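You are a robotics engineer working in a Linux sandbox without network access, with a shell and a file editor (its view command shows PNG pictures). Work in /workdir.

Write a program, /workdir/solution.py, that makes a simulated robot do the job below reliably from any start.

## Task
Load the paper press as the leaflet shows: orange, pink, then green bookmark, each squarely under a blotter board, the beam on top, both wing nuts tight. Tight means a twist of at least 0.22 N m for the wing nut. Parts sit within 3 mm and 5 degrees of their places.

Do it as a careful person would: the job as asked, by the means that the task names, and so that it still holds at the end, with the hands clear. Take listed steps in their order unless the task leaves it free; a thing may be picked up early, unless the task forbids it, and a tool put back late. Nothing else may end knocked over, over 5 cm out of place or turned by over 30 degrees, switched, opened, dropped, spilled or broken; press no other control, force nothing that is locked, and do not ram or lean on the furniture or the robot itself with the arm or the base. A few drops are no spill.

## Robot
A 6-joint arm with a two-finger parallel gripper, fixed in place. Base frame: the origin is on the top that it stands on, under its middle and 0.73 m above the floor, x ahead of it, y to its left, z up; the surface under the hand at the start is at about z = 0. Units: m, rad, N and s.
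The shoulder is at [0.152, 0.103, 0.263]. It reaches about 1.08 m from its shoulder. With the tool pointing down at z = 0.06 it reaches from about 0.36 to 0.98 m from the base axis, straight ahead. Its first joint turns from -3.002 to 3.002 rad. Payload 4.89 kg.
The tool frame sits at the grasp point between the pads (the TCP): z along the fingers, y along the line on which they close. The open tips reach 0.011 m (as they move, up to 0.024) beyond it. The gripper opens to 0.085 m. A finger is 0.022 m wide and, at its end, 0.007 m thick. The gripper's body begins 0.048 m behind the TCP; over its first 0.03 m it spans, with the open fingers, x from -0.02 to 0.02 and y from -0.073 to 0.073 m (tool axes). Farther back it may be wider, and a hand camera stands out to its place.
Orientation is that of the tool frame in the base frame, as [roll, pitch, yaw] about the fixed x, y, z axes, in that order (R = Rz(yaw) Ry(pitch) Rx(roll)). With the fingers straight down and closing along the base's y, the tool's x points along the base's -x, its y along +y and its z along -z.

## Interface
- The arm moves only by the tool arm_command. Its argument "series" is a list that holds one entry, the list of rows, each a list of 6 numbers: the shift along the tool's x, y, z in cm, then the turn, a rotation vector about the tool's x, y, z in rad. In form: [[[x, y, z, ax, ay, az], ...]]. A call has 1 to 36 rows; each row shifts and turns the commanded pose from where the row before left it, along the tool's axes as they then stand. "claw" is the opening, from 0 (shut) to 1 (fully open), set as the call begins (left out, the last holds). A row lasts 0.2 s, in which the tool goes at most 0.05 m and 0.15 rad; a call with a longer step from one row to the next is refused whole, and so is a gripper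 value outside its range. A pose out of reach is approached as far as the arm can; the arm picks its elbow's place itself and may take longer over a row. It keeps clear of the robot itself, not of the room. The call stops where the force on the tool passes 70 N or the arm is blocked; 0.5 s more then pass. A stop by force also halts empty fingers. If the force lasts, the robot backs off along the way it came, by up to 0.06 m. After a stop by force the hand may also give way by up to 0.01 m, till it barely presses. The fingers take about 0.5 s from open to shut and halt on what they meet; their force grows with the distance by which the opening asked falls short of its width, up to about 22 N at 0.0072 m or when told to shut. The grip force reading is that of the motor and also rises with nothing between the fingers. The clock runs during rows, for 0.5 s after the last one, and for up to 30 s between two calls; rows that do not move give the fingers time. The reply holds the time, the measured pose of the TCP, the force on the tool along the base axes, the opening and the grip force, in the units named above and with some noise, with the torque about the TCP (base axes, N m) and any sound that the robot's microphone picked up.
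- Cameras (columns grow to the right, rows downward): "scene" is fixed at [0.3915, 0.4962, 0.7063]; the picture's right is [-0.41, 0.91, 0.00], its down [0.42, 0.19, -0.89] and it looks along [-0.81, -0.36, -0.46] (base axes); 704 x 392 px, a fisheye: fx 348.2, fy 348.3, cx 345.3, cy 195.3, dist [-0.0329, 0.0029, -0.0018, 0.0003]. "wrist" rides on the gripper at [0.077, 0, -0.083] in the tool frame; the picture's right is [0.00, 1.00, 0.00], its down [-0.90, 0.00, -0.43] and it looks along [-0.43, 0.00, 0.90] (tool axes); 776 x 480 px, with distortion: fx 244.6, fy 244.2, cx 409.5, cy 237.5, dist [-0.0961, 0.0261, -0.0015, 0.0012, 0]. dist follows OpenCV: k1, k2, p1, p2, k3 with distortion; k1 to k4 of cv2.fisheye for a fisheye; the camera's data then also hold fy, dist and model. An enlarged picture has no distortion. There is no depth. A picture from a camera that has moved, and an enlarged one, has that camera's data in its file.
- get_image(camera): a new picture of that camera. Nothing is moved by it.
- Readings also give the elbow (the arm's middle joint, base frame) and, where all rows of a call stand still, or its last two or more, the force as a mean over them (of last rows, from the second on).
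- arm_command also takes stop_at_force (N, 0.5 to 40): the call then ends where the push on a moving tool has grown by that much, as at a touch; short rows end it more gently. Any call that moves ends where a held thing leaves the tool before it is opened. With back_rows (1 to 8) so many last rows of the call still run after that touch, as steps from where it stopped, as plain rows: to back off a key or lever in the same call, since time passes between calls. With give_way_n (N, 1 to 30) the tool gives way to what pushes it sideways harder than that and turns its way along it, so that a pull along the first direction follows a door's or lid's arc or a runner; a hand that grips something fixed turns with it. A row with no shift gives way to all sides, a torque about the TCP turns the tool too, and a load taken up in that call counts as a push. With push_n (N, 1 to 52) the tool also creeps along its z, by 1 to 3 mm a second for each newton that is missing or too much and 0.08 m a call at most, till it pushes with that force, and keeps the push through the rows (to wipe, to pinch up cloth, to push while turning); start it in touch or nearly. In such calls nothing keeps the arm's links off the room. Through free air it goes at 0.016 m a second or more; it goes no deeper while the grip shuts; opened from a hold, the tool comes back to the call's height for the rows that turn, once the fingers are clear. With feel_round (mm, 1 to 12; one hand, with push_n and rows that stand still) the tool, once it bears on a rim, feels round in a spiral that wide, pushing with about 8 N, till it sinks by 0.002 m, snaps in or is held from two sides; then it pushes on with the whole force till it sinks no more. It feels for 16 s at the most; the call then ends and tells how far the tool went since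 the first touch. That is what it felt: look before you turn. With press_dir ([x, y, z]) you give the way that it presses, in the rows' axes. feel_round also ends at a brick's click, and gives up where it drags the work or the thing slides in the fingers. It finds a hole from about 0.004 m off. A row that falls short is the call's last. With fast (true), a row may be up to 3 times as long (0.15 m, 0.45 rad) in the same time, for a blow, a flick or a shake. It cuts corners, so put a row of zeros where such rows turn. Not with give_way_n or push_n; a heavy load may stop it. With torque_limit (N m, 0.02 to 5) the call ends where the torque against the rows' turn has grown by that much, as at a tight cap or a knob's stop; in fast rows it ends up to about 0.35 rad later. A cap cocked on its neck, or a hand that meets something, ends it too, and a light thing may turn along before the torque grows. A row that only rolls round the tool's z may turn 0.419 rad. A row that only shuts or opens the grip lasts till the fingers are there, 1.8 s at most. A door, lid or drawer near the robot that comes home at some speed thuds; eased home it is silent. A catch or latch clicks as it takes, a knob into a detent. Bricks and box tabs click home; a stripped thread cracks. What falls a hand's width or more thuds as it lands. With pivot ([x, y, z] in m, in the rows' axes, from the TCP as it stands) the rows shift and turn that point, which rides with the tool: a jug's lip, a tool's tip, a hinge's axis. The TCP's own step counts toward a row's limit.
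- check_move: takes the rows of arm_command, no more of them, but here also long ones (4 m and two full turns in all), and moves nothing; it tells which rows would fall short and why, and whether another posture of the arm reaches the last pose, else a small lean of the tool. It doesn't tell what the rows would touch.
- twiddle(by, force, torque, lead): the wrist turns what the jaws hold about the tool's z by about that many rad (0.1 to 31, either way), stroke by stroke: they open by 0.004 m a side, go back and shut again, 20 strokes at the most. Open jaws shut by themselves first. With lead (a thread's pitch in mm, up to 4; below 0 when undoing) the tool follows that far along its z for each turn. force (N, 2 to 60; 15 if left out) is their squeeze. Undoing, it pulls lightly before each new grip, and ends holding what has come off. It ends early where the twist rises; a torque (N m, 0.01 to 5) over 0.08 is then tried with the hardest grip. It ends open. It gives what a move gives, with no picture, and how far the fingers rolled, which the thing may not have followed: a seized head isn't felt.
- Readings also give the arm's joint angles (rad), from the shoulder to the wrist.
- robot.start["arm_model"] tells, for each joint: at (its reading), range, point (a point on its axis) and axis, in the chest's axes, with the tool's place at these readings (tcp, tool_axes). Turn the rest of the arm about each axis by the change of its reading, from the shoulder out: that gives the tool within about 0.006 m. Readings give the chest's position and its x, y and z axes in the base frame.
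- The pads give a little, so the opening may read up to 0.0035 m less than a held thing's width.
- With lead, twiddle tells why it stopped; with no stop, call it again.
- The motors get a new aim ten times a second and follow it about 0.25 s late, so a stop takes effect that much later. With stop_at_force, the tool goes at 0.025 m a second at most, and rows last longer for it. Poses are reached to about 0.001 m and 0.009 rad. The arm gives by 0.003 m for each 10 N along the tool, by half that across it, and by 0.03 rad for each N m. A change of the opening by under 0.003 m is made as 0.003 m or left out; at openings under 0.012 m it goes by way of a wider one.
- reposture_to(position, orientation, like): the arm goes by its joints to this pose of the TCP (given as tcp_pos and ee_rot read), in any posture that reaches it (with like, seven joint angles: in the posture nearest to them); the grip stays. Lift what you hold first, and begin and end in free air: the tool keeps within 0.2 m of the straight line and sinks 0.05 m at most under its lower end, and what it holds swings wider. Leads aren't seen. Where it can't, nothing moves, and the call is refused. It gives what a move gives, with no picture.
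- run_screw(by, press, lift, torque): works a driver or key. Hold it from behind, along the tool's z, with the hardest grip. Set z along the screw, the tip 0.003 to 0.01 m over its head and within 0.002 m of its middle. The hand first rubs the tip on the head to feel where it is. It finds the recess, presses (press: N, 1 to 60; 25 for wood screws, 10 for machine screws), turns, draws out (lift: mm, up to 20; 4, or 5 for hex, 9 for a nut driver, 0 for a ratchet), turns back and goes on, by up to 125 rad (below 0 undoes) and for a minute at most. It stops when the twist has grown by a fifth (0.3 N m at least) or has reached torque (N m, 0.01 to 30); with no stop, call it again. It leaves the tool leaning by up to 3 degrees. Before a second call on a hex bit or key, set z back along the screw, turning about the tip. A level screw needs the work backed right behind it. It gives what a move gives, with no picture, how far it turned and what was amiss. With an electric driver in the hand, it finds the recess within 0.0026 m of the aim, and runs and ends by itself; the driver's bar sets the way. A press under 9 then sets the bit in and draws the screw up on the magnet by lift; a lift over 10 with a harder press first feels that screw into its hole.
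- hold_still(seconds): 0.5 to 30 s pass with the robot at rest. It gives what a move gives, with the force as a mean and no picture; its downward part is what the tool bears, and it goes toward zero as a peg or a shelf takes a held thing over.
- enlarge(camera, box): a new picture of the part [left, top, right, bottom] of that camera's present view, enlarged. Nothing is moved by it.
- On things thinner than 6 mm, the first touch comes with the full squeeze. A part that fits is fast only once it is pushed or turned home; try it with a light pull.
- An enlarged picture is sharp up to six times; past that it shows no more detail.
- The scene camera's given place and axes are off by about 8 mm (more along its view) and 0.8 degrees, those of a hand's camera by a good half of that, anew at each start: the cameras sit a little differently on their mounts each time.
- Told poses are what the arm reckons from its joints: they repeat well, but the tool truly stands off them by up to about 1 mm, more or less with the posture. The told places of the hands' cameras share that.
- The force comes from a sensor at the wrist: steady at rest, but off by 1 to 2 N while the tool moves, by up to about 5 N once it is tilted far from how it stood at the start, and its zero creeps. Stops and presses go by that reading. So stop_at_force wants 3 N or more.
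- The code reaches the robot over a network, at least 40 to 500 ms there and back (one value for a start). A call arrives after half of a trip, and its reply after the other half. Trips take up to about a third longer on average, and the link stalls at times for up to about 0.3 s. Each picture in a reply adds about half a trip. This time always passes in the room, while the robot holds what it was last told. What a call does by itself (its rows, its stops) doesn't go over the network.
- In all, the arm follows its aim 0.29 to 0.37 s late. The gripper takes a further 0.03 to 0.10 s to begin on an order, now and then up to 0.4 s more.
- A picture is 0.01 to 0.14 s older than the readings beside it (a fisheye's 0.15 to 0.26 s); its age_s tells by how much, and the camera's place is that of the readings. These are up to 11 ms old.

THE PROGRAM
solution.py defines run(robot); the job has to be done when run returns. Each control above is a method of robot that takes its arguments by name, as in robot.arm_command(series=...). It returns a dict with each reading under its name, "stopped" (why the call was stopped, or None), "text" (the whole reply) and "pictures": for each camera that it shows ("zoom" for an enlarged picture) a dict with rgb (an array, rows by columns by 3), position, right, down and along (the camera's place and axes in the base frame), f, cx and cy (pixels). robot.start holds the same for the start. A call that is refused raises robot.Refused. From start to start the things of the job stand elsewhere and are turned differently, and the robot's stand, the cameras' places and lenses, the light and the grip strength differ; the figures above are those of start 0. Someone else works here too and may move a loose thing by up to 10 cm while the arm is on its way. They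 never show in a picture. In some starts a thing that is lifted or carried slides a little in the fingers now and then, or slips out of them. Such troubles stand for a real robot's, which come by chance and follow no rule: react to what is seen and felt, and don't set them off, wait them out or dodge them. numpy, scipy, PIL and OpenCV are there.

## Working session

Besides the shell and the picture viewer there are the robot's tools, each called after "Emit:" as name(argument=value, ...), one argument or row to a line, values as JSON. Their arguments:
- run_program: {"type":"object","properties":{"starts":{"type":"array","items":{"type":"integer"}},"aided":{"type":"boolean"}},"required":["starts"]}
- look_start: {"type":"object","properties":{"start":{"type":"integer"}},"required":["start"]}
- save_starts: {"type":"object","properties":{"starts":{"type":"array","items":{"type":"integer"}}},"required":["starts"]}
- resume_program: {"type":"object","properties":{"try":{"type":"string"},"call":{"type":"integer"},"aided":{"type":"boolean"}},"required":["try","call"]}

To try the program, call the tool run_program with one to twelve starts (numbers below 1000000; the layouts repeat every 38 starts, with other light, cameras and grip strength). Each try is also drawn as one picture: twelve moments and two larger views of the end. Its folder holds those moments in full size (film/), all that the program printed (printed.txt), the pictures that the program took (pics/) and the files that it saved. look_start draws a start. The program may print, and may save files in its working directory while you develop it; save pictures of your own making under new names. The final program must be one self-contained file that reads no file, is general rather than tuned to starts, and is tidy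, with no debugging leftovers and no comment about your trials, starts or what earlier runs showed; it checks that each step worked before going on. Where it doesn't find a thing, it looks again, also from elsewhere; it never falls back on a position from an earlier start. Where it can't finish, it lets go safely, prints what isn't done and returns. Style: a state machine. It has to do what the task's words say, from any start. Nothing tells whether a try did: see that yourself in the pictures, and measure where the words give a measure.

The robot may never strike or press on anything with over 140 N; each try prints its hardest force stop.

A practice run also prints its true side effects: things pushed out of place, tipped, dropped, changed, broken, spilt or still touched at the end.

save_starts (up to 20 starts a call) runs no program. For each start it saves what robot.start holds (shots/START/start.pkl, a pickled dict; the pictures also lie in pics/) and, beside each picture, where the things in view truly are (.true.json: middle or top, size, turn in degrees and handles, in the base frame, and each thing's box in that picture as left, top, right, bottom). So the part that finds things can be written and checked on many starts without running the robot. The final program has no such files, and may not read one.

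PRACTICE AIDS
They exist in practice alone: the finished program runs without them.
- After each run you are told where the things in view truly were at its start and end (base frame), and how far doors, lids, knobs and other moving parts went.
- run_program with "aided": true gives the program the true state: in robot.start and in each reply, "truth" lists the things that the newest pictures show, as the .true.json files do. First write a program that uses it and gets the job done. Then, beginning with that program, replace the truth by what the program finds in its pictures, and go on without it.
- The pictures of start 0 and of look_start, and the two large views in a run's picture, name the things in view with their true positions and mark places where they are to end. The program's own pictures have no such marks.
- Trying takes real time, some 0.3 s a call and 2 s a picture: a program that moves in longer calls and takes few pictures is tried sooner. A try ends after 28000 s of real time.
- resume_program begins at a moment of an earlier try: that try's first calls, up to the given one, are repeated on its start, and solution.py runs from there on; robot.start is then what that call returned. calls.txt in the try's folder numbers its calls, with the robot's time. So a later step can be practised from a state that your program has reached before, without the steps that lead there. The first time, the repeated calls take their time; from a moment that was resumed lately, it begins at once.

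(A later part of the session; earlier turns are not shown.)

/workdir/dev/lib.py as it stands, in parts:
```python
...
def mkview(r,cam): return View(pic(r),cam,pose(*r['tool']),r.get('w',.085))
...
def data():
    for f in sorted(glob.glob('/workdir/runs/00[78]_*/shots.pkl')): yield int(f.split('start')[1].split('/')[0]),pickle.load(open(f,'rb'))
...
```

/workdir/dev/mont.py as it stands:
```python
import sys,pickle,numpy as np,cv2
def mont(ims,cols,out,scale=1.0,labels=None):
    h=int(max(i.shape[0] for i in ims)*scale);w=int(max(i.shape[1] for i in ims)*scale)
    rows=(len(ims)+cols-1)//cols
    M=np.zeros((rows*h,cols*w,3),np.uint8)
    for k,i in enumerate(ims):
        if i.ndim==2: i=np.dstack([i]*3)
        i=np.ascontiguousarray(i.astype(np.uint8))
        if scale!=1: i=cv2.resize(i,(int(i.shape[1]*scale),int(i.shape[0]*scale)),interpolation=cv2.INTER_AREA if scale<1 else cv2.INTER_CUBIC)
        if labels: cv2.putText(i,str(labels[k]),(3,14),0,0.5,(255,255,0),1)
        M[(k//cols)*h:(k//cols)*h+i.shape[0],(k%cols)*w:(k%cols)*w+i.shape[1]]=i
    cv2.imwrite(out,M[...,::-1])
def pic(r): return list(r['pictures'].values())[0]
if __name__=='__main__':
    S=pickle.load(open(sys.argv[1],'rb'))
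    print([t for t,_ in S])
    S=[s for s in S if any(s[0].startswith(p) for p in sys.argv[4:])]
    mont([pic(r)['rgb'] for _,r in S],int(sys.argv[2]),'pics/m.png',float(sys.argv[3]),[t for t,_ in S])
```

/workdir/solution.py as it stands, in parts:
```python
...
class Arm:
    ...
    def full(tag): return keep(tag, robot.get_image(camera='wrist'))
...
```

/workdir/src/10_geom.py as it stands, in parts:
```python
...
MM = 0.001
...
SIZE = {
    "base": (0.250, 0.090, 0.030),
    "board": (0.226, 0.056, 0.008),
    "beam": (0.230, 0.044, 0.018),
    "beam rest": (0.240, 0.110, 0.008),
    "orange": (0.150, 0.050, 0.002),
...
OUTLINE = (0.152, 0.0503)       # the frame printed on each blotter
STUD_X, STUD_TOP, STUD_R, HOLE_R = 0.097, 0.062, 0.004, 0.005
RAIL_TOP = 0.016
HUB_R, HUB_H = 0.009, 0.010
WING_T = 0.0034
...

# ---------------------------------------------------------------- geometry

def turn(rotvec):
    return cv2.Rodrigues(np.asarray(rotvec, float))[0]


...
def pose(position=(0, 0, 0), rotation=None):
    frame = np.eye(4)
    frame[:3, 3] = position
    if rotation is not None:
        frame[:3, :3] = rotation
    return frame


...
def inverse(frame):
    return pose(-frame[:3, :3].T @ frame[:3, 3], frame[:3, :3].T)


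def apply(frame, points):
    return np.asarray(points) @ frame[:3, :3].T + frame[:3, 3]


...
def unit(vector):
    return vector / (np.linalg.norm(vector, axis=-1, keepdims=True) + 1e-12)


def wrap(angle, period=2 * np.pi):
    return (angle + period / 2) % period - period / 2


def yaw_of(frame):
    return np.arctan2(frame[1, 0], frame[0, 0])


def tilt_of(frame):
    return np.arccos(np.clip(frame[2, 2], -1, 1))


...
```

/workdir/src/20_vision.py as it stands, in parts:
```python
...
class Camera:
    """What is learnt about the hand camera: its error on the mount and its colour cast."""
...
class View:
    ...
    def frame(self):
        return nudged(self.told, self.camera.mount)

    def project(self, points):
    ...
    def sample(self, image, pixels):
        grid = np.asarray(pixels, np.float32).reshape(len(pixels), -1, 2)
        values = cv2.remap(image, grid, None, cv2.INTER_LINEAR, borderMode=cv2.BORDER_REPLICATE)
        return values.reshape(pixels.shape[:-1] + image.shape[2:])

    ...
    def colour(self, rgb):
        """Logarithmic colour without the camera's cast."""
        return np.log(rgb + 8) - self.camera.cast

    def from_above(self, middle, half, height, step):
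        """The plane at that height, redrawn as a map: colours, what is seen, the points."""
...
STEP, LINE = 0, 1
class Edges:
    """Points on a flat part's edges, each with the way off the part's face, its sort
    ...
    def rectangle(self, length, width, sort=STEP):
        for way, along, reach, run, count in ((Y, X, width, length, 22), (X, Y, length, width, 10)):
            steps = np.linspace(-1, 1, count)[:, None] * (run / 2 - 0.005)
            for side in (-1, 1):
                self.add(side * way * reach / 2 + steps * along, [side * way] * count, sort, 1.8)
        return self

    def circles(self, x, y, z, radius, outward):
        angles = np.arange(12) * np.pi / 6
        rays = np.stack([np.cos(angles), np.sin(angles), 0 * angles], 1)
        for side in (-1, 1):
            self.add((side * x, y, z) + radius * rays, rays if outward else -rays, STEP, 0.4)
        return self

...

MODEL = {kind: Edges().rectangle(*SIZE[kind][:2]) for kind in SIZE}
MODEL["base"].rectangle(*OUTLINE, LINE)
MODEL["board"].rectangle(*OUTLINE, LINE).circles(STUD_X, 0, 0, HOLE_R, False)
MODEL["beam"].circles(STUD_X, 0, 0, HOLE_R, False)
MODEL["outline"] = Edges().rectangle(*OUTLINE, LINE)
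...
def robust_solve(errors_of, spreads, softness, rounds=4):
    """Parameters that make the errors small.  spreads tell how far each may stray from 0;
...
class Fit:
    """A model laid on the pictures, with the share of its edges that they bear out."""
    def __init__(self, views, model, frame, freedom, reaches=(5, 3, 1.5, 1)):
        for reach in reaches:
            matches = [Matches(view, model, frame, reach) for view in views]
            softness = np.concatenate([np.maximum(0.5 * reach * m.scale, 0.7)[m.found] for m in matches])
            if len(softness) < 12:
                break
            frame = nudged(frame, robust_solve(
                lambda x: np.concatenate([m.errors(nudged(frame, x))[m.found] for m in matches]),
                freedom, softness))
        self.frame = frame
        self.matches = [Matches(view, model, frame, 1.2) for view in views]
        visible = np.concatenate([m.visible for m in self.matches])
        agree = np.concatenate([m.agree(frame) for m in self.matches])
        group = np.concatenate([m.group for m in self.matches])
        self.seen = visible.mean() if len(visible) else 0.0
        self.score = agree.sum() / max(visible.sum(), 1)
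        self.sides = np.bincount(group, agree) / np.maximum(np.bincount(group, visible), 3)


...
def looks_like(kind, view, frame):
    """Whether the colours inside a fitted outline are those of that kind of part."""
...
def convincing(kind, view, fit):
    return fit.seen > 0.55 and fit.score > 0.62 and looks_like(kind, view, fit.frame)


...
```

View /workdir/pics/m1.png

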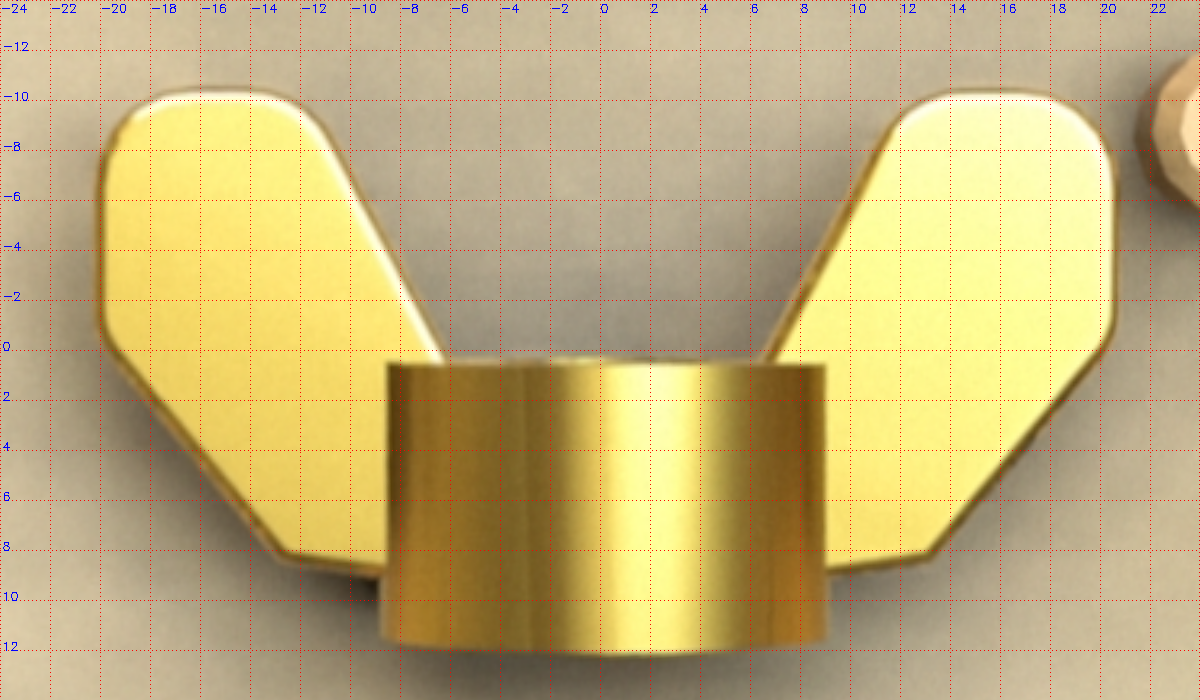

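View /workdir/pics/m.png

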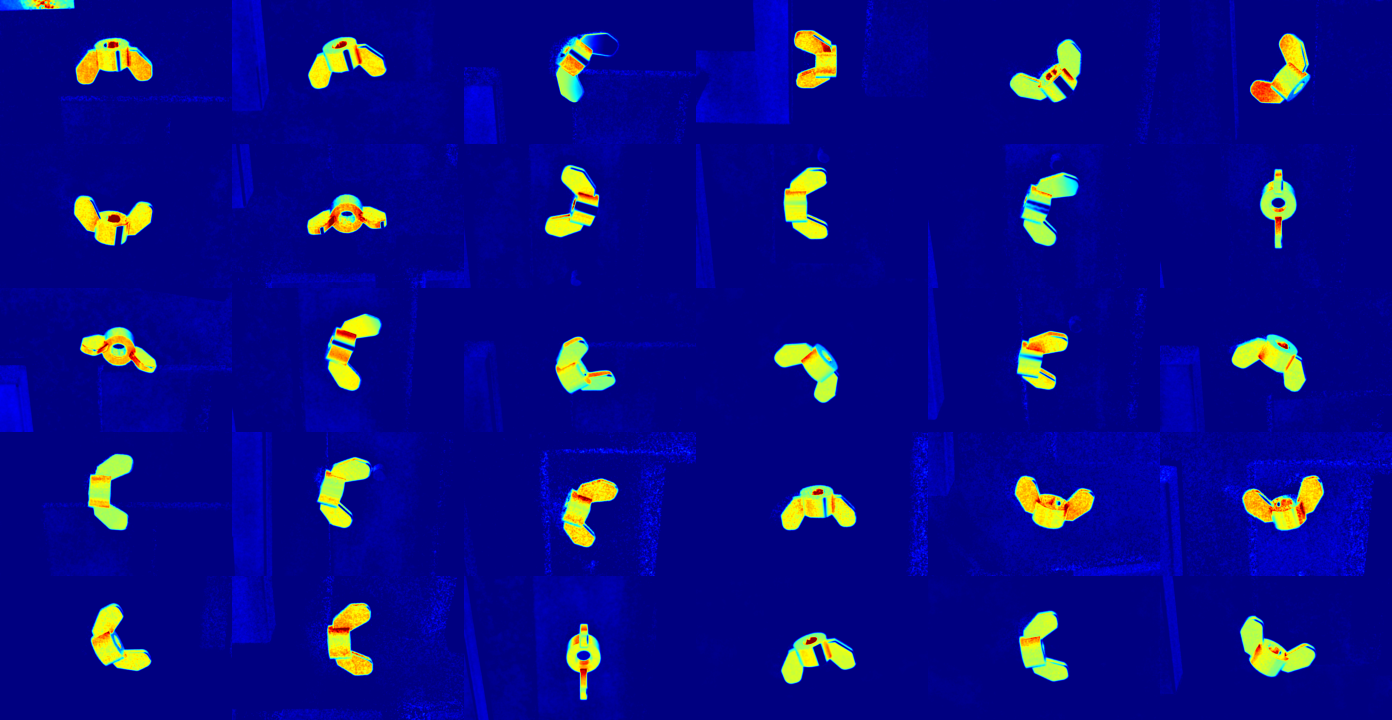

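```bash
cd /workdir; python3 - <<'E'
import re
p='src/10_geom.py'; s=open(p).read()
s=s[:s.index('HUB_R, HUB_H')]+'''HUB_R, HUB_H = 0.009, 0.011
WING_T = 0.0038
WING = MM * np.array([(6.0, 2.2), (13.0, 3.1), (20.0, 11.6), (20.5, 13.0), (20.5, 17.5), (20.2, 19.5),
                      (19.0, 21.2), (17.0, 22.0), (14.0, 22.0), (12.5, 21.5), (11.3, 20.5), (6.0, 10.5)])
NUT_MIDDLE = np.array([0, 0, 0.0105])
'''+s[s.index('\n\n# ---------------------------------------------------------------- geometry'):]
open(p,'w').write(s)
p='src/20_vision.py'; s=open(p).read()
s=s.replace('''MODEL = {kind: Edges().rectangle(*SIZE[kind][:2]) for kind in SIZE}
MODEL["base"].rectangle(*OUTLINE, LINE)
''','''MODEL = {kind: Edges().rectangle(*SIZE[kind][:2]) for kind in SIZE}
MODEL["base"] = Edges().rectangle(0.2484, 0.0886).rectangle(*OUTLINE, LINE)     # its edges are rounded
MODEL["press"] = Edges().rectangle(0.2484, 0.0886).circles(STUD_X, 0, STUD_TOP, 0.00305, True)
''')
s=s.replace('''        self.sides = np.bincount(group, agree) / np.maximum(np.bincount(group, visible), 3)
''','''        counts = np.bincount(group, visible)
        self.sides = (np.bincount(group, agree) / np.maximum(counts, 1))[counts > 4]
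''')
s=s.replace('''    return fit.seen > 0.55 and fit.score > 0.62 and looks_like(kind, view, fit.frame)''',
'''    return (fit.seen > 0.55 and fit.score > 0.62 and (fit.sides < 0.3).sum() <= 1
            and looks_like(kind, view, fit.frame))''')
open(p,'w').write(s)
E
cat > src/30_nuts.py <<'E'


# ---------------------------------------------------------------- finding wing nuts

def nut_pieces():
    """The corners of the nut's three convex pieces: the hub and the two wings."""
    angles = np.arange(28) * np.pi / 14
    hub = [(r * np.cos(a), r * np.sin(a), z) for a in angles for r, z in ((HUB_R, 0), (HUB_R - 0.0003, HUB_H))]
    wings = [[(side * x, y, z) for x, z in WING for y in (-WING_T / 2, WING_T / 2)] for side in (-1, 1)]
    return [np.array(piece) for piece in (hub, *wings)]


NUT_PIECES = nut_pieces()
NUT_POINTS = np.vstack(NUT_PIECES)


class NutOutline:
    """The edge model of a nut: its silhouette, which depends on the view."""

    @staticmethod
    def seen_in(view, frame):
        scale = view.focal[0] * MM / apply(inverse(view.frame), frame[:3, 3])[2]
        corners = [view.project(apply(frame, piece)).astype(np.float32) for piece in NUT_PIECES]
        orders = [cv2.convexHull(c, returnPoints=False).ravel() for c in corners]
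        points, normals, groups = [], [], []
        for k, (piece, flat, order) in enumerate(zip(NUT_PIECES, corners, orders)):
            ring = np.append(order, order[0])
            runs = np.diff(flat[ring], axis=0)
            ends = np.append(0, np.cumsum(np.linalg.norm(runs, axis=1)))
            for at in np.arange(0.3 * scale, ends[-1], 1.2 * scale):
                i = np.searchsorted(ends, at) - 1
                share = (at - ends[i]) / (ends[i + 1] - ends[i])
                pixel = flat[ring[i]] + share * runs[i]
                if all(cv2.pointPolygonTest(corners[j][orders[j]], tuple(map(float, pixel)), True) < -0.7 * scale
                       for j in range(3) if j != k):
                    normal = unit(runs[i][::-1] * (1, -1))
                    points.append(piece[ring[i]] * (1 - share) + piece[ring[i + 1]] * share)
                    normals.append(normal * np.sign(normal @ (pixel - flat.mean(0))))
                    groups.append(k)
        points, normals = np.array(points), np.array(normals)
        return (points, view.project(apply(frame, points)), normals, np.full(len(points), scale),
                0.3 * scale * normals[:, ::-1] * (1, -1), np.full(len(points), STEP), np.array(groups))


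def brass_map(view, scale):
    """How much each pixel looks like a nut (0 to 1): brass, or a small glare beside brass.
    scale gives the pixels for each mm."""
    rgb = cv2.GaussianBlur(view.rgb, (0, 0), np.clip(0.2 * scale, 0.7, 1.3))
    red, green, blue = np.moveaxis(view.colour(rgb), -1, 0)
    yellow = np.minimum(2 * green - red - blue, 0.6 * (red - blue))
    brass = np.clip((yellow - 0.13) / 0.2, 0, 1) * np.clip((0.42 - (red - green)) / 0.08, 0, 1)
    brass[view.hidden > 0] = 0
    glare = np.clip((rgb[..., :2].min(2) - 228) / 12, 0, 1) * (rgb[..., 2] <= rgb[..., 0] + 4)
    count, labels, stats, _ = cv2.connectedComponentsWithStats((glare > 0).astype(np.uint8))
    beside = np.bincount(labels[cv2.dilate(brass, np.ones((5, 5))) > 0.7], minlength=count) > 0
    keep = beside & (stats[:, cv2.CC_STAT_AREA] < 520 * scale ** 2)
    return np.maximum(brass, glare * keep[labels]).astype(np.float32)


def brass_spots(view, height=0.012):
    """Places where the picture shows a patch of brass of about a nut's size, the best first."""
    scale = view.focal[0] * MM / (view.frame[2, 3] - height)
    brass = brass_map(view, scale)
    middle = view.frame[:3, 3]
    _, seen, points = view.from_above(middle, 3 * middle[2], height, 0.002)
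    patch = view.sample(cv2.GaussianBlur(brass, (0, 0), max(scale, 0.5)), view.project(points)) * seen
    area = 4 * cv2.boxFilter(patch, -1, (15, 15), normalize=False)
    around = 4 * cv2.boxFilter(patch, -1, (41, 41), normalize=False)
    score = cv2.GaussianBlur(np.where(around < 1300, area, 0), (0, 0), 2)
    spots = []
    while score.max() > 45 and len(spots) < 8:
        row, column = np.unravel_index(score.argmax(), score.shape)
        spots.append(points[row, column])
        cv2.circle(score, (int(column), int(row)), 16, 0, -1)
    return spots


class NutView:
    """A close picture reduced to the nut that lies nearest to a place."""

    def __init__(self, view, place):
        self.scale = view.focal[0] * MM / apply(inverse(view.frame), place)[2]
        brass = brass_map(view, self.scale)
        gap = np.ones((int(1.2 * self.scale) | 1,) * 2, np.uint8)
        joined = cv2.morphologyEx((brass > 0.5).astype(np.uint8), cv2.MORPH_CLOSE, gap)
        _, labels, stats, centres = cv2.connectedComponentsWithStats(joined)
        away = np.linalg.norm(centres - view.project(place), axis=1) / self.scale
        area = stats[:, cv2.CC_STAT_AREA] / self.scale ** 2
        merit = np.where((area > 40) & (area < 1300), area.clip(0, 300) - 8 * away, -np.inf)
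        merit[0] = -np.inf
        self.valid = np.isfinite(merit.max())
        best = merit.argmax()
        near = (np.linalg.norm(centres - centres[best], axis=1) < 18 * self.scale) & (area > 10) & (area < 1300)
        near[0] = False
        self.mask = near[labels].astype(np.uint8)
        self.view = copy.copy(view)
        self.view.rgb = np.dstack([200 * np.maximum(brass, cv2.erode(joined, np.ones((3, 3))))] * 3)
        self.shrink = min(1.0, 1.5 / self.scale)
        self.small, self.blind = (cv2.resize(m, None, fx=self.shrink, fy=self.shrink, interpolation=cv2.INTER_AREA) > 0
                                  for m in (self.mask, view.hidden))
        self.centre = np.argwhere(self.mask)[:, ::-1].mean(0) if self.valid else None

    def overlap(self, frame, centred=False):
        """The share of the silhouette of a nut at this pose that matches the picture."""
        drawn = np.zeros(self.small.shape, np.uint8)
        pixels = self.view.project(apply(frame, NUT_POINTS))
        if centred:
            pixels += self.centre - self.view.project(apply(frame, NUT_MIDDLE))
        corners = np.round(((pixels + 0.5) * self.shrink - 0.5) * 16).astype(np.int32)
        for piece in np.split(corners, np.cumsum([len(p) for p in NUT_PIECES])[:-1]):
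            cv2.fillConvexPoly(drawn, cv2.convexHull(piece), 1, shift=4)
        drawn = (drawn > 0) & ~self.blind
        return (drawn & self.small).sum() / max((drawn | self.small).sum(), 1)


NUT_FREE = (0.01, 0.01, 0.01, 0.4, 0.4, 0.4)


def fit_nut(close, seeds, freedom=NUT_FREE, reaches=(4, 3, 2, 1.5, 1, 0.7)):
    """The best fit of a nut to close pictures from these seeds, or None."""
    views = [c.view for c in close]
    fits = [Fit(views, NutOutline, seed, freedom, reaches) for seed in seeds]
    for fit in fits:
        fit.overlap = np.mean([c.overlap(fit.frame) for c in close])
    best = max(fits, key=lambda fit: fit.score + fit.overlap)
    return best if best.score > 0.55 and best.overlap > 0.55 else None


def find_nut(views, place):
    """The nut that two or more close pictures show near a place, however it lies."""
    close = [c for c in (NutView(view, place) for view in views) if c.valid]
    if len(close) < 2:
        return None
    place = place + robust_solve(
        lambda x: np.concatenate([c.view.project(place + x) - c.centre for c in close]), [0.03] * 3, 1e4)
    guesses = []
    for tilt, spins in ((0, [0]), (30, [0, 45, 90, 135]), (60, [0, 30, 60, 90, 120, 150]),
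                        (90, [-45, -22, 0, 22, 45, 90]), (120, [-25, 0, 25, 90]), (150, [0, 90]), (180, [0])):
        for spin in np.radians(spins):
            for yaw in np.radians(np.arange(0, 360 if tilt % 180 else 180, 15)):
                rotation = turn(Z * yaw) @ turn(X * np.radians(tilt)) @ turn(Z * spin)
                guesses.append(pose(place - rotation @ NUT_MIDDLE, rotation))
    merits = [sum(c.overlap(guess, centred=True) for c in close) for guess in guesses]
    return fit_nut(close, [guesses[i] for i in np.argsort(merits)[-8:]])
E
sed -i '1i import copy\n' src/10_geom.py
cat > dev/t_c.py <<'E'
exec(open('/workdir/dev/lib.py').read())
C=pickle.load(open('/workdir/dev/cal.pkl','rb'));ims=[];B=[]
for s,S in data():
    cam=Camera(); cam.mount,cam.cast=C[s]; T=S[0][1]['truth']
    N=[t for t in T if t['name']=='wing nut']; V=[mkview(r,cam) for t,r in S if t=='nut']
    for k in (0,1):
        sp=brass_spots(mkview(S[k][1],cam)); print(s,'spots',[int(1000*min(np.linalg.norm(p[:2]-t['centre'][:2]) for t in N)) for p in sp],end=' ')
    print()
    for i,t in enumerate(N):
        t0=time.time();f=find_nut(V[2*i:2*i+2],np.array(t['centre'])+[.004,-.003,0])
        if f is None: print('   FAIL',t); continue
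        c=apply(f.frame,[0,0,.011])
        print('   ',(c-t['centre'])*1e3,'tilt %.1f (%d) yaw %.1f roll %.1f low %.1f'%(np.degrees(tilt_of(f.frame)),t['tilt'],np.degrees(wrap(yaw_of(f.frame)-np.radians(t['yaw']),np.pi)),np.degrees(np.arcsin(f.frame[2,0])),apply(f.frame,NUT_POINTS)[:,2].min()*1e3),'sc %.2f ov %.2f'%(f.score,f.overlap),round(time.time()-t0,1))
E
python3 dev/t_c.py
```

```text
10 spots [2, 2, 32, 29, 77] 10 spots [1, 0, 31, 33, 76, 33] 
    [0.32 0.01 0.34] tilt 90.6 (90) yaw -0.2 roll -1.9 low 0.5 sc 0.82 ov 0.88 1.5
    [-0.09  0.27  0.55] tilt 90.1 (90) yaw 0.8 roll 3.7 low 8.6 sc 0.73 ov 0.85 1.7
2 spots [2, 3, 148, 90, 178, 118, 739, 78] 2 spots [0, 3, 86, 85, 32, 31] 
    [-0.52  0.34 -0.8 ] tilt 89.3 (90) yaw -0.6 roll -21.4 low -1.0 sc 0.64 ov 0.73 1.6
    [ 0.23 -0.02 -1.07] tilt 91.6 (90) yaw 0.3 roll -19.2 low -0.8 sc 0.83 ov 0.90 1.8
28 spots [3, 3, 29, 292] 28 spots [3, 3, 28] 
    [ 1.35 -0.23 -0.54] tilt 89.1 (90) yaw -0.4 roll 1.4 low -0.7 sc 0.85 ov 0.90 1.6
   FAIL {'name': 'wing nut', 'centre': [0.313, -0.676, 0.008], 'size': [0.041, 0.018, 0.022], 'yaw': -120.0, 'tilt': 122, 'foot_top_z': [-0.006, 0.021]}
12 spots [325, 361, 8, 391, 3, 394, 293, 423] 12 spots [7, 326, 366, 393, 2, 294, 334, 398] 
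    [-2.28 -1.9  -0.81] tilt 94.8 (90) yaw 1.0 roll -0.5 low -0.5 sc 0.60 ov 0.83 1.2
    [ 0.51 -1.59  0.54] tilt 1.7 (0) yaw 1.1 roll -0.7 low 0.3 sc 0.69 ov 0.77 1.1
13 spots [3, 1, 29, 31, 31, 33] 13 spots [1, 1, 199, 31, 30, 32] 
    [-1.21  0.14 -0.09] tilt 89.7 (90) yaw -0.3 roll -2.0 low 7.9 sc 0.95 ov 0.90 1.6
    [-0.8  -0.02  0.22] tilt 91.1 (90) yaw 0.1 roll 2.4 low 8.4 sc 0.84 ov 0.90 1.8
14 spots [2, 278, 157, 1, 179, 161, 273, 31] 14 spots [2, 278, 158, 1, 180, 272, 163, 259] 
    [-2.48 -0.28 -0.46] tilt 89.8 (90) yaw 0.9 roll 3.2 low 7.5 sc 0.66 ov 0.84 1.9
    [-1.95 -0.78 -0.6 ] tilt 11.2 (0) yaw 0.6 roll 11.1 low 5.9 sc 0.57 ov 0.67 1.6
19 spots [1, 3, 746, 794, 94, 826] 19 spots [2, 1, 94] 
    [-0.16  1.57  0.25] tilt 1.6 (0) yaw -0.1 roll 1.2 low -0.0 sc 0.89 ov 0.77 1.6
    [ 0.08  1.71 -0.96] tilt 90.0 (90) yaw -0.2 roll -19.6 low 7.1 sc 0.70 ov 0.71 1.5
22 spots [3, 2, 170, 30, 33, 113, 201] 22 spots [3, 2, 170, 30, 33, 112, 201, 29] 
    [-0.71 -1.44 -0.88] tilt 89.4 (90) yaw 0.5 roll 21.0 low 7.0 sc 0.67 ov 0.89 1.6
    [-1.85 -0.1   0.92] tilt 91.9 (90) yaw -0.2 roll -0.5 low 1.2 sc 0.65 ov 0.88 1.7
23 spots [2, 0, 743, 664, 751, 711, 709, 682] 23 spots [3, 0, 32] 
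    [-0.48  0.98 -0.79] tilt 92.9 (90) yaw -1.4 roll 18.5 low 7.6 sc 0.73 ov 0.89 1.2
    [-0.2   0.27 -0.4 ] tilt 88.3 (90) yaw -0.9 roll 0.7 low -0.7 sc 0.77 ov 0.86 1.6
25 spots [2, 4, 154, 102, 182, 128, 881, 814] 25 spots [2, 4, 152, 102, 180, 133, 32, 99] 
    [-1.13  0.57 -0.99] tilt 84.1 (90) yaw 0.2 roll -13.7 low -2.1 sc 0.68 ov 0.87 1.9
    [-2.03 -0.14 -0.7 ] tilt 90.4 (90) yaw 0.3 roll 2.4 low 7.4 sc 0.70 ov 0.87 1.4
3 spots [3, 799, 821, 866, 890, 906, 853, 834] 3 spots [3, 1, 30, 31, 33] 
    [-0.81 -0.73 -0.39] tilt 86.7 (90) yaw 0.6 roll -2.3 low 7.0 sc 0.76 ov 0.87 1.8
    [-1.05 -0.02  0.27] tilt 91.8 (90) yaw 0.3 roll 0.3 low 0.6 sc 0.62 ov 0.86 1.9
31 spots [0, 2, 769, 658, 759, 634, 728, 679] 31 spots [0, 2, 32, 30, 31, 32, 191] 
    [ 1.02  0.16 -0.37] tilt 90.1 (90) yaw 0.3 roll 0.3 low -0.4 sc 0.96 ov 0.92 1.9
    [ 0.91 -0.38 -0.38] tilt 89.3 (90) yaw -0.2 roll -0.4 low 7.5 sc 0.92 ov 0.88 1.9
32 spots [1, 6, 637, 678, 639, 648, 666, 26] 32 spots [1, 5, 33, 27, 31, 32] 
    [ 0.55 -1.09  0.5 ] tilt 92.9 (90) yaw -0.0 roll 2.5 low 0.8 sc 0.75 ov 0.89 1.8
    [ 1.23 -0.73  0.12] tilt 93.1 (90) yaw -0.5 roll -2.0 low 8.4 sc 0.75 ov 0.90 1.6
37 spots [1, 0, 159, 220, 250] 37 spots [1, 2, 154, 224, 185] 
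    [0.85 0.22 0.95] tilt 2.5 (0) yaw -0.1 roll 2.5 low 8.6 sc 0.81 ov 0.69 1.5
    [0.35 0.69 0.1 ] tilt 90.7 (90) yaw 0.2 roll 0.8 low 0.2 sc 0.94 ov 0.89 1.8
6 spots [2, 1, 261, 216, 239, 32, 290, 32] 6 spots [2, 2, 259, 217, 32, 32, 32, 243] 
    [-0.84 -0.77  0.34] tilt 94.2 (90) yaw -0.6 roll 2.4 low 0.7 sc 0.84 ov 0.90 1.7
    [-0.97 -0.5  -0.06] tilt 91.4 (90) yaw -0.0 roll -1.5 low 8.2 sc 0.77 ov 0.84 1.4
```

```bash
cd /workdir && ls -la . src dev runs && cat src/10_geom.py && cat dev/base.py
```

```text
.:
total 44
drwxr-xr-x  8 agent agent 4096 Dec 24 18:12 .
drwxr-xr-x 22 root  root  4096 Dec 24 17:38 ..
drwxr-xr-x  2 agent agent 4096 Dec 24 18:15 dev
drwxr-xr-x  2 agent agent 4096 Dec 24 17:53 pics
drwxr-xr-x 21 agent agent 4096 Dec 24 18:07 runs
drwxr-xr-x 40 agent agent 4096 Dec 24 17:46 shots
-rw-r--r--  1 agent agent 4283 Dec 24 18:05 solution.py
drwxr-xr-x  2 agent agent 4096 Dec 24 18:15 src
drwxr-xr-x  3 agent agent 4096 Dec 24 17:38 start0
-rw-r--r--  1 agent agent  768 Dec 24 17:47 tab.py

dev:
total 60
drwxr-xr-x 2 agent agent 4096 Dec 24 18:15 .
drwxr-xr-x 8 agent agent 4096 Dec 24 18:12 ..
-rw-r--r-- 1 agent agent 2711 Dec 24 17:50 base.py
-rw-r--r-- 1 agent agent 2016 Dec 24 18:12 cal.pkl
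-rw-r--r-- 1 agent agent 1264 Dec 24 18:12 lib.py
-rw-r--r-- 1 agent agent 2793 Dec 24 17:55 meas.py
-rw-r--r-- 1 agent agent 1320 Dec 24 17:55 meas2.py
-rw-r--r-- 1 agent agent 2370 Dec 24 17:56 meas3.py
-rw-r--r-- 1 agent agent 1022 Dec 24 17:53 mont.py
-rw-r--r-- 1 agent agent  754 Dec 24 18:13 t_a.py
-rw-r--r-- 1 agent agent 1234 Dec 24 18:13 t_b.py
-rw-r--r-- 1 agent agent  981 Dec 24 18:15 t_c.py
-rw-r--r-- 1 agent agent 1026 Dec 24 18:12 t_cal.py
-rw-r--r-- 1 agent agent  232 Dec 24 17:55 x0.npy
-rw-r--r-- 1 agent agent  240 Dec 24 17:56 x1.npy

runs:
total 84
drwxr-xr-x 21 agent agent 4096 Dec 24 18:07 .
drwxr-xr-x  8 agent agent 4096 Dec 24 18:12 ..
drwxr-xr-x  3 agent agent 4096 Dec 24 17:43 002_start1
drwxr-xr-x  4 agent agent 4096 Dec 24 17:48 004_start0
drwxr-xr-x  4 agent agent 4096 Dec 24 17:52 005_start0
drwxr-xr-x  4 agent agent 4096 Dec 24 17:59 006_start0
drwxr-xr-x  4 agent agent 4096 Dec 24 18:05 007_start10
drwxr-xr-x  4 agent agent 4096 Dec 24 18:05 007_start2
drwxr-xr-x  4 agent agent 4096 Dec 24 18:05 007_start28
drwxr-xr-x  4 agent agent 4096 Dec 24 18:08 008_start12
drwxr-xr-x  4 agent agent 4096 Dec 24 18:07 008_start13
drwxr-xr-x  4 agent agent 4096 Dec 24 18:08 008_start14
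drwxr-xr-x  4 agent agent 4096 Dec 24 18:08 008_start19
drwxr-xr-x  4 agent agent 4096 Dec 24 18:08 008_start22
drwxr-xr-x  4 agent agent 4096 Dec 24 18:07 008_start23
drwxr-xr-x  4 agent agent 4096 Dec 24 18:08 008_start25
drwxr-xr-x  4 agent agent 4096 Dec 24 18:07 008_start3
drwxr-xr-x  4 agent agent 4096 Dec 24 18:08 008_start31
drwxr-xr-x  4 agent agent 4096 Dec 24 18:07 008_start32
drwxr-xr-x  4 agent agent 4096 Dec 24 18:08 008_start37
drwxr-xr-x  4 agent agent 4096 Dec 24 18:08 008_start6

src:
total 40
drwxr-xr-x 2 agent agent  4096 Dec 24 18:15 .
drwxr-xr-x 8 agent agent  4096 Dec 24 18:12 ..
-rw-r--r-- 1 agent agent  4166 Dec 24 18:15 10_geom.py
-rw-r--r-- 1 agent agent 15846 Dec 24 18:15 20_vision.py
-rw-r--r-- 1 agent agent  7802 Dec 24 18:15 30_nuts.py
import copy

import cv2
import numpy as np

MM = 0.001
X, Y, Z = np.eye(3)

# Sizes of the parts: length, width, thickness.  A flat part's frame sits in the middle
# of its top face, x along it.  A nut's frame sits under its hub, x along the wings.
SIZE = {
    "base": (0.250, 0.090, 0.030),
    "board": (0.226, 0.056, 0.008),
    "beam": (0.230, 0.044, 0.018),
    "beam rest": (0.240, 0.110, 0.008),
    "orange": (0.150, 0.050, 0.002),
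    "pink": (0.150, 0.050, 0.002),
    "green": (0.150, 0.050, 0.002),
}
BOOKMARKS = ("orange", "pink", "green")
STACK = ("orange", "board", "pink", "board", "green", "board", "beam")
OUTLINE = (0.152, 0.0503)       # the frame printed on each blotter
STUD_X, STUD_TOP, STUD_R, HOLE_R = 0.097, 0.062, 0.004, 0.005
RAIL_TOP = 0.016
HUB_R, HUB_H = 0.009, 0.011
WING_T = 0.0038
WING = MM * np.array([(6.0, 2.2), (13.0, 3.1), (20.0, 11.6), (20.5, 13.0), (20.5, 17.5), (20.2, 19.5),
                      (19.0, 21.2), (17.0, 22.0), (14.0, 22.0), (12.5, 21.5), (11.3, 20.5), (6.0, 10.5)])
NUT_MIDDLE = np.array([0, 0, 0.0105])


# ---------------------------------------------------------------- geometry

def turn(rotvec):
    return cv2.Rodrigues(np.asarray(rotvec, float))[0]


def rotvec_of(rotation):
    return cv2.Rodrigues(np.ascontiguousarray(rotation))[0].ravel()


def pose(position=(0, 0, 0), rotation=None):
    frame = np.eye(4)
    frame[:3, 3] = position
    if rotation is not None:
        frame[:3, :3] = rotation
    return frame


def flat_pose(position, yaw):
    return pose(position, turn(Z * yaw))


def inverse(frame):
    return pose(-frame[:3, :3].T @ frame[:3, 3], frame[:3, :3].T)


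def apply(frame, points):
    return np.asarray(points) @ frame[:3, :3].T + frame[:3, 3]


def shifted(frame, offset):
    return pose(frame[:3, 3] + offset, frame[:3, :3])


def nudged(frame, change):
    """The frame after a small shift and turn along its own axes."""
    return frame @ pose(change[:3], turn(change[3:]))


def unit(vector):
    return vector / (np.linalg.norm(vector, axis=-1, keepdims=True) + 1e-12)


def wrap(angle, period=2 * np.pi):
    return (angle + period / 2) % period - period / 2


def yaw_of(frame):
    return np.arctan2(frame[1, 0], frame[0, 0])


def tilt_of(frame):
    return np.arccos(np.clip(frame[2, 2], -1, 1))


def apart(a, b):
    """Distance between two frames, seen from above."""
    return np.linalg.norm(a[:2, 3] - b[:2, 3])


def rotation_between(a, b):
    """The shortest turn that takes direction a to direction b."""
    axis = np.cross(a, b)
    return turn(unit(axis) * np.arctan2(np.linalg.norm(axis), a @ b))


def pointing_down(yaw, lean=0.0):
    """Tool axes with x (the camera's side) toward yaw; lean > 0 lowers the camera."""
    return turn(Z * yaw) @ np.diag([1.0, -1.0, -1.0]) @ turn(-Y * lean)


def box_corners(low, high):
    return np.array([(x, y, z) for x in (low[0], high[0]) for y in (low[1], high[1])
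                     for z in (low[2], high[2])])


def part_box(kind):
    length, width, thickness = SIZE[kind]
    return (-length / 2, -width / 2, -thickness), (length / 2, width / 2, 0.0)


def finger_reach(opening):
    """How far the fingertips stand beyond the TCP; they swing on an arc."""
    return np.sqrt(0.05715 ** 2 - (opening / 2 - 0.0049) ** 2) - 0.0326


def hand_boxes(opening):
    """The gripper as boxes (low corner, high corner) in the tool frame, pads first."""
    tip, inner = finger_reach(opening), opening / 2
    one_side = [((-0.011, inner, tip - 0.038), (0.011, inner + 0.0075, tip)),
                ((-0.008, inner, tip - 0.038), (0.008, inner + 0.016, tip - 0.020)),
                ((-0.014, inner, tip - 0.058), (0.014, inner + 0.032, tip - 0.038)),
                ((-0.020, 0.005, -0.080), (0.020, inner + 0.014, tip - 0.038)),
                ((-0.014, 0.020, -0.095), (0.014, max(0.069, inner + 0.032), tip - 0.058))]
    boxes = []
    for low, high in one_side:
        boxes += [(low, high), ((low[0], -high[1], low[2]), (high[0], -low[1], high[2]))]
    return boxes + [((-0.031, -0.040, -0.100), (0.031, 0.040, -0.062)),
                    ((-0.038, -0.040, -0.150), (0.038, 0.040, -0.100))]
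import numpy as np, cv2, pickle, time
from scipy.spatial.transform import Rotation as Rot

def rot_of(r): return Rot.from_euler('xyz', r['ee_rot']).as_matrix()
def down(yaw, tilt=0.0):
    """tool pointing down; yaw 0: closing along base y; tilt about tool y"""
    R = Rot.from_euler('z', yaw).as_matrix() @ np.diag([-1., 1., -1.])
    return R @ Rot.from_euler('y', tilt).as_matrix()

class Arm:
    def __init__(s, robot):
        s.r = robot; s.last = robot.start; s.upd(robot.start)
    def upd(s, rep):
        s.last = rep
        if 'tcp_pos' in rep:
            s.p = np.array(rep['tcp_pos'], float); s.R = rot_of(rep)
        return rep
    def rows(s, p, R, step=0.045, astep=0.14, p0=None, R0=None):
        p0 = s.p if p0 is None else p0; R0 = s.R if R0 is None else R0
        d = np.array(p) - p0; rv = Rot.from_matrix(R0.T @ R).as_rotvec()
        n = int(max(1, np.ceil(np.linalg.norm(d) / step), np.ceil(np.linalg.norm(rv) / astep)))
        out = []; Rc = R0
        for i in range(n):
            out.append([float(v) for v in list(Rc.T @ d / n * 100) + list(rv / n)])
            Rc = Rc @ Rot.from_rotvec(rv / n).as_matrix()
        return out
    def go(s, p, R, step=0.045, astep=0.14, **kw):
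        rows = s.rows(p, R, step, astep)
        for i in range(0, len(rows), 36):
            rep = s.upd(s.r.arm_command(series=[rows[i:i + 36]], **kw))
            if rep['stopped']: break
        return rep

def project(pic, P):
    P = np.atleast_2d(P) - pic['position']
    c = np.stack([P @ pic['right'], P @ pic['down'], P @ pic['along']], 1)
    x, y = c[:, 0] / c[:, 2], c[:, 1] / c[:, 2]
    if 'dist' in pic and pic['dist'] is not None:
        k1, k2, p1, p2, k3 = pic['dist']; r2 = x * x + y * y
        s = 1 + r2 * (k1 + r2 * (k2 + r2 * k3))
        x, y = x * s + 2 * p1 * x * y + p2 * (r2 + 2 * x * x), y * s + p1 * (r2 + 2 * y * y) + 2 * p2 * x * y
    return np.stack([pic['f'] * x + pic['cx'], pic.get('fy', pic['f']) * y + pic['cy']], 1)

def wrist_pic(a, ref):
    """predicted wrist camera at the present pose"""
    R0 = rot_of(ref); p0 = np.array(ref['tcp_pos']); w = dict(ref['pictures']['wrist']); D = a.R @ R0.T
    w['position'] = a.p + D @ (w['position'] - p0)
    for k in ('right', 'down', 'along'): w[k] = D @ w[k]
    return w

def zoom_on(a, P, half):
    w = wrist_pic(a, a.r.start); P = np.array(P, float)
    u = project(w, P)[0]; d = np.linalg.norm(P - w['position'])
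    hh = max(40, half / d * w['f'] * 1.1); hw = hh * 776 / 480
    box = [int(max(0, u[0] - hw)), int(max(0, u[1] - hh)), int(min(775, u[0] + hw)), int(min(479, u[1] + hh))]
    r = a.r.enlarge(camera='wrist', box=box); r['box'] = box; r['tool'] = (a.p.copy(), a.R.copy())
    return r
```

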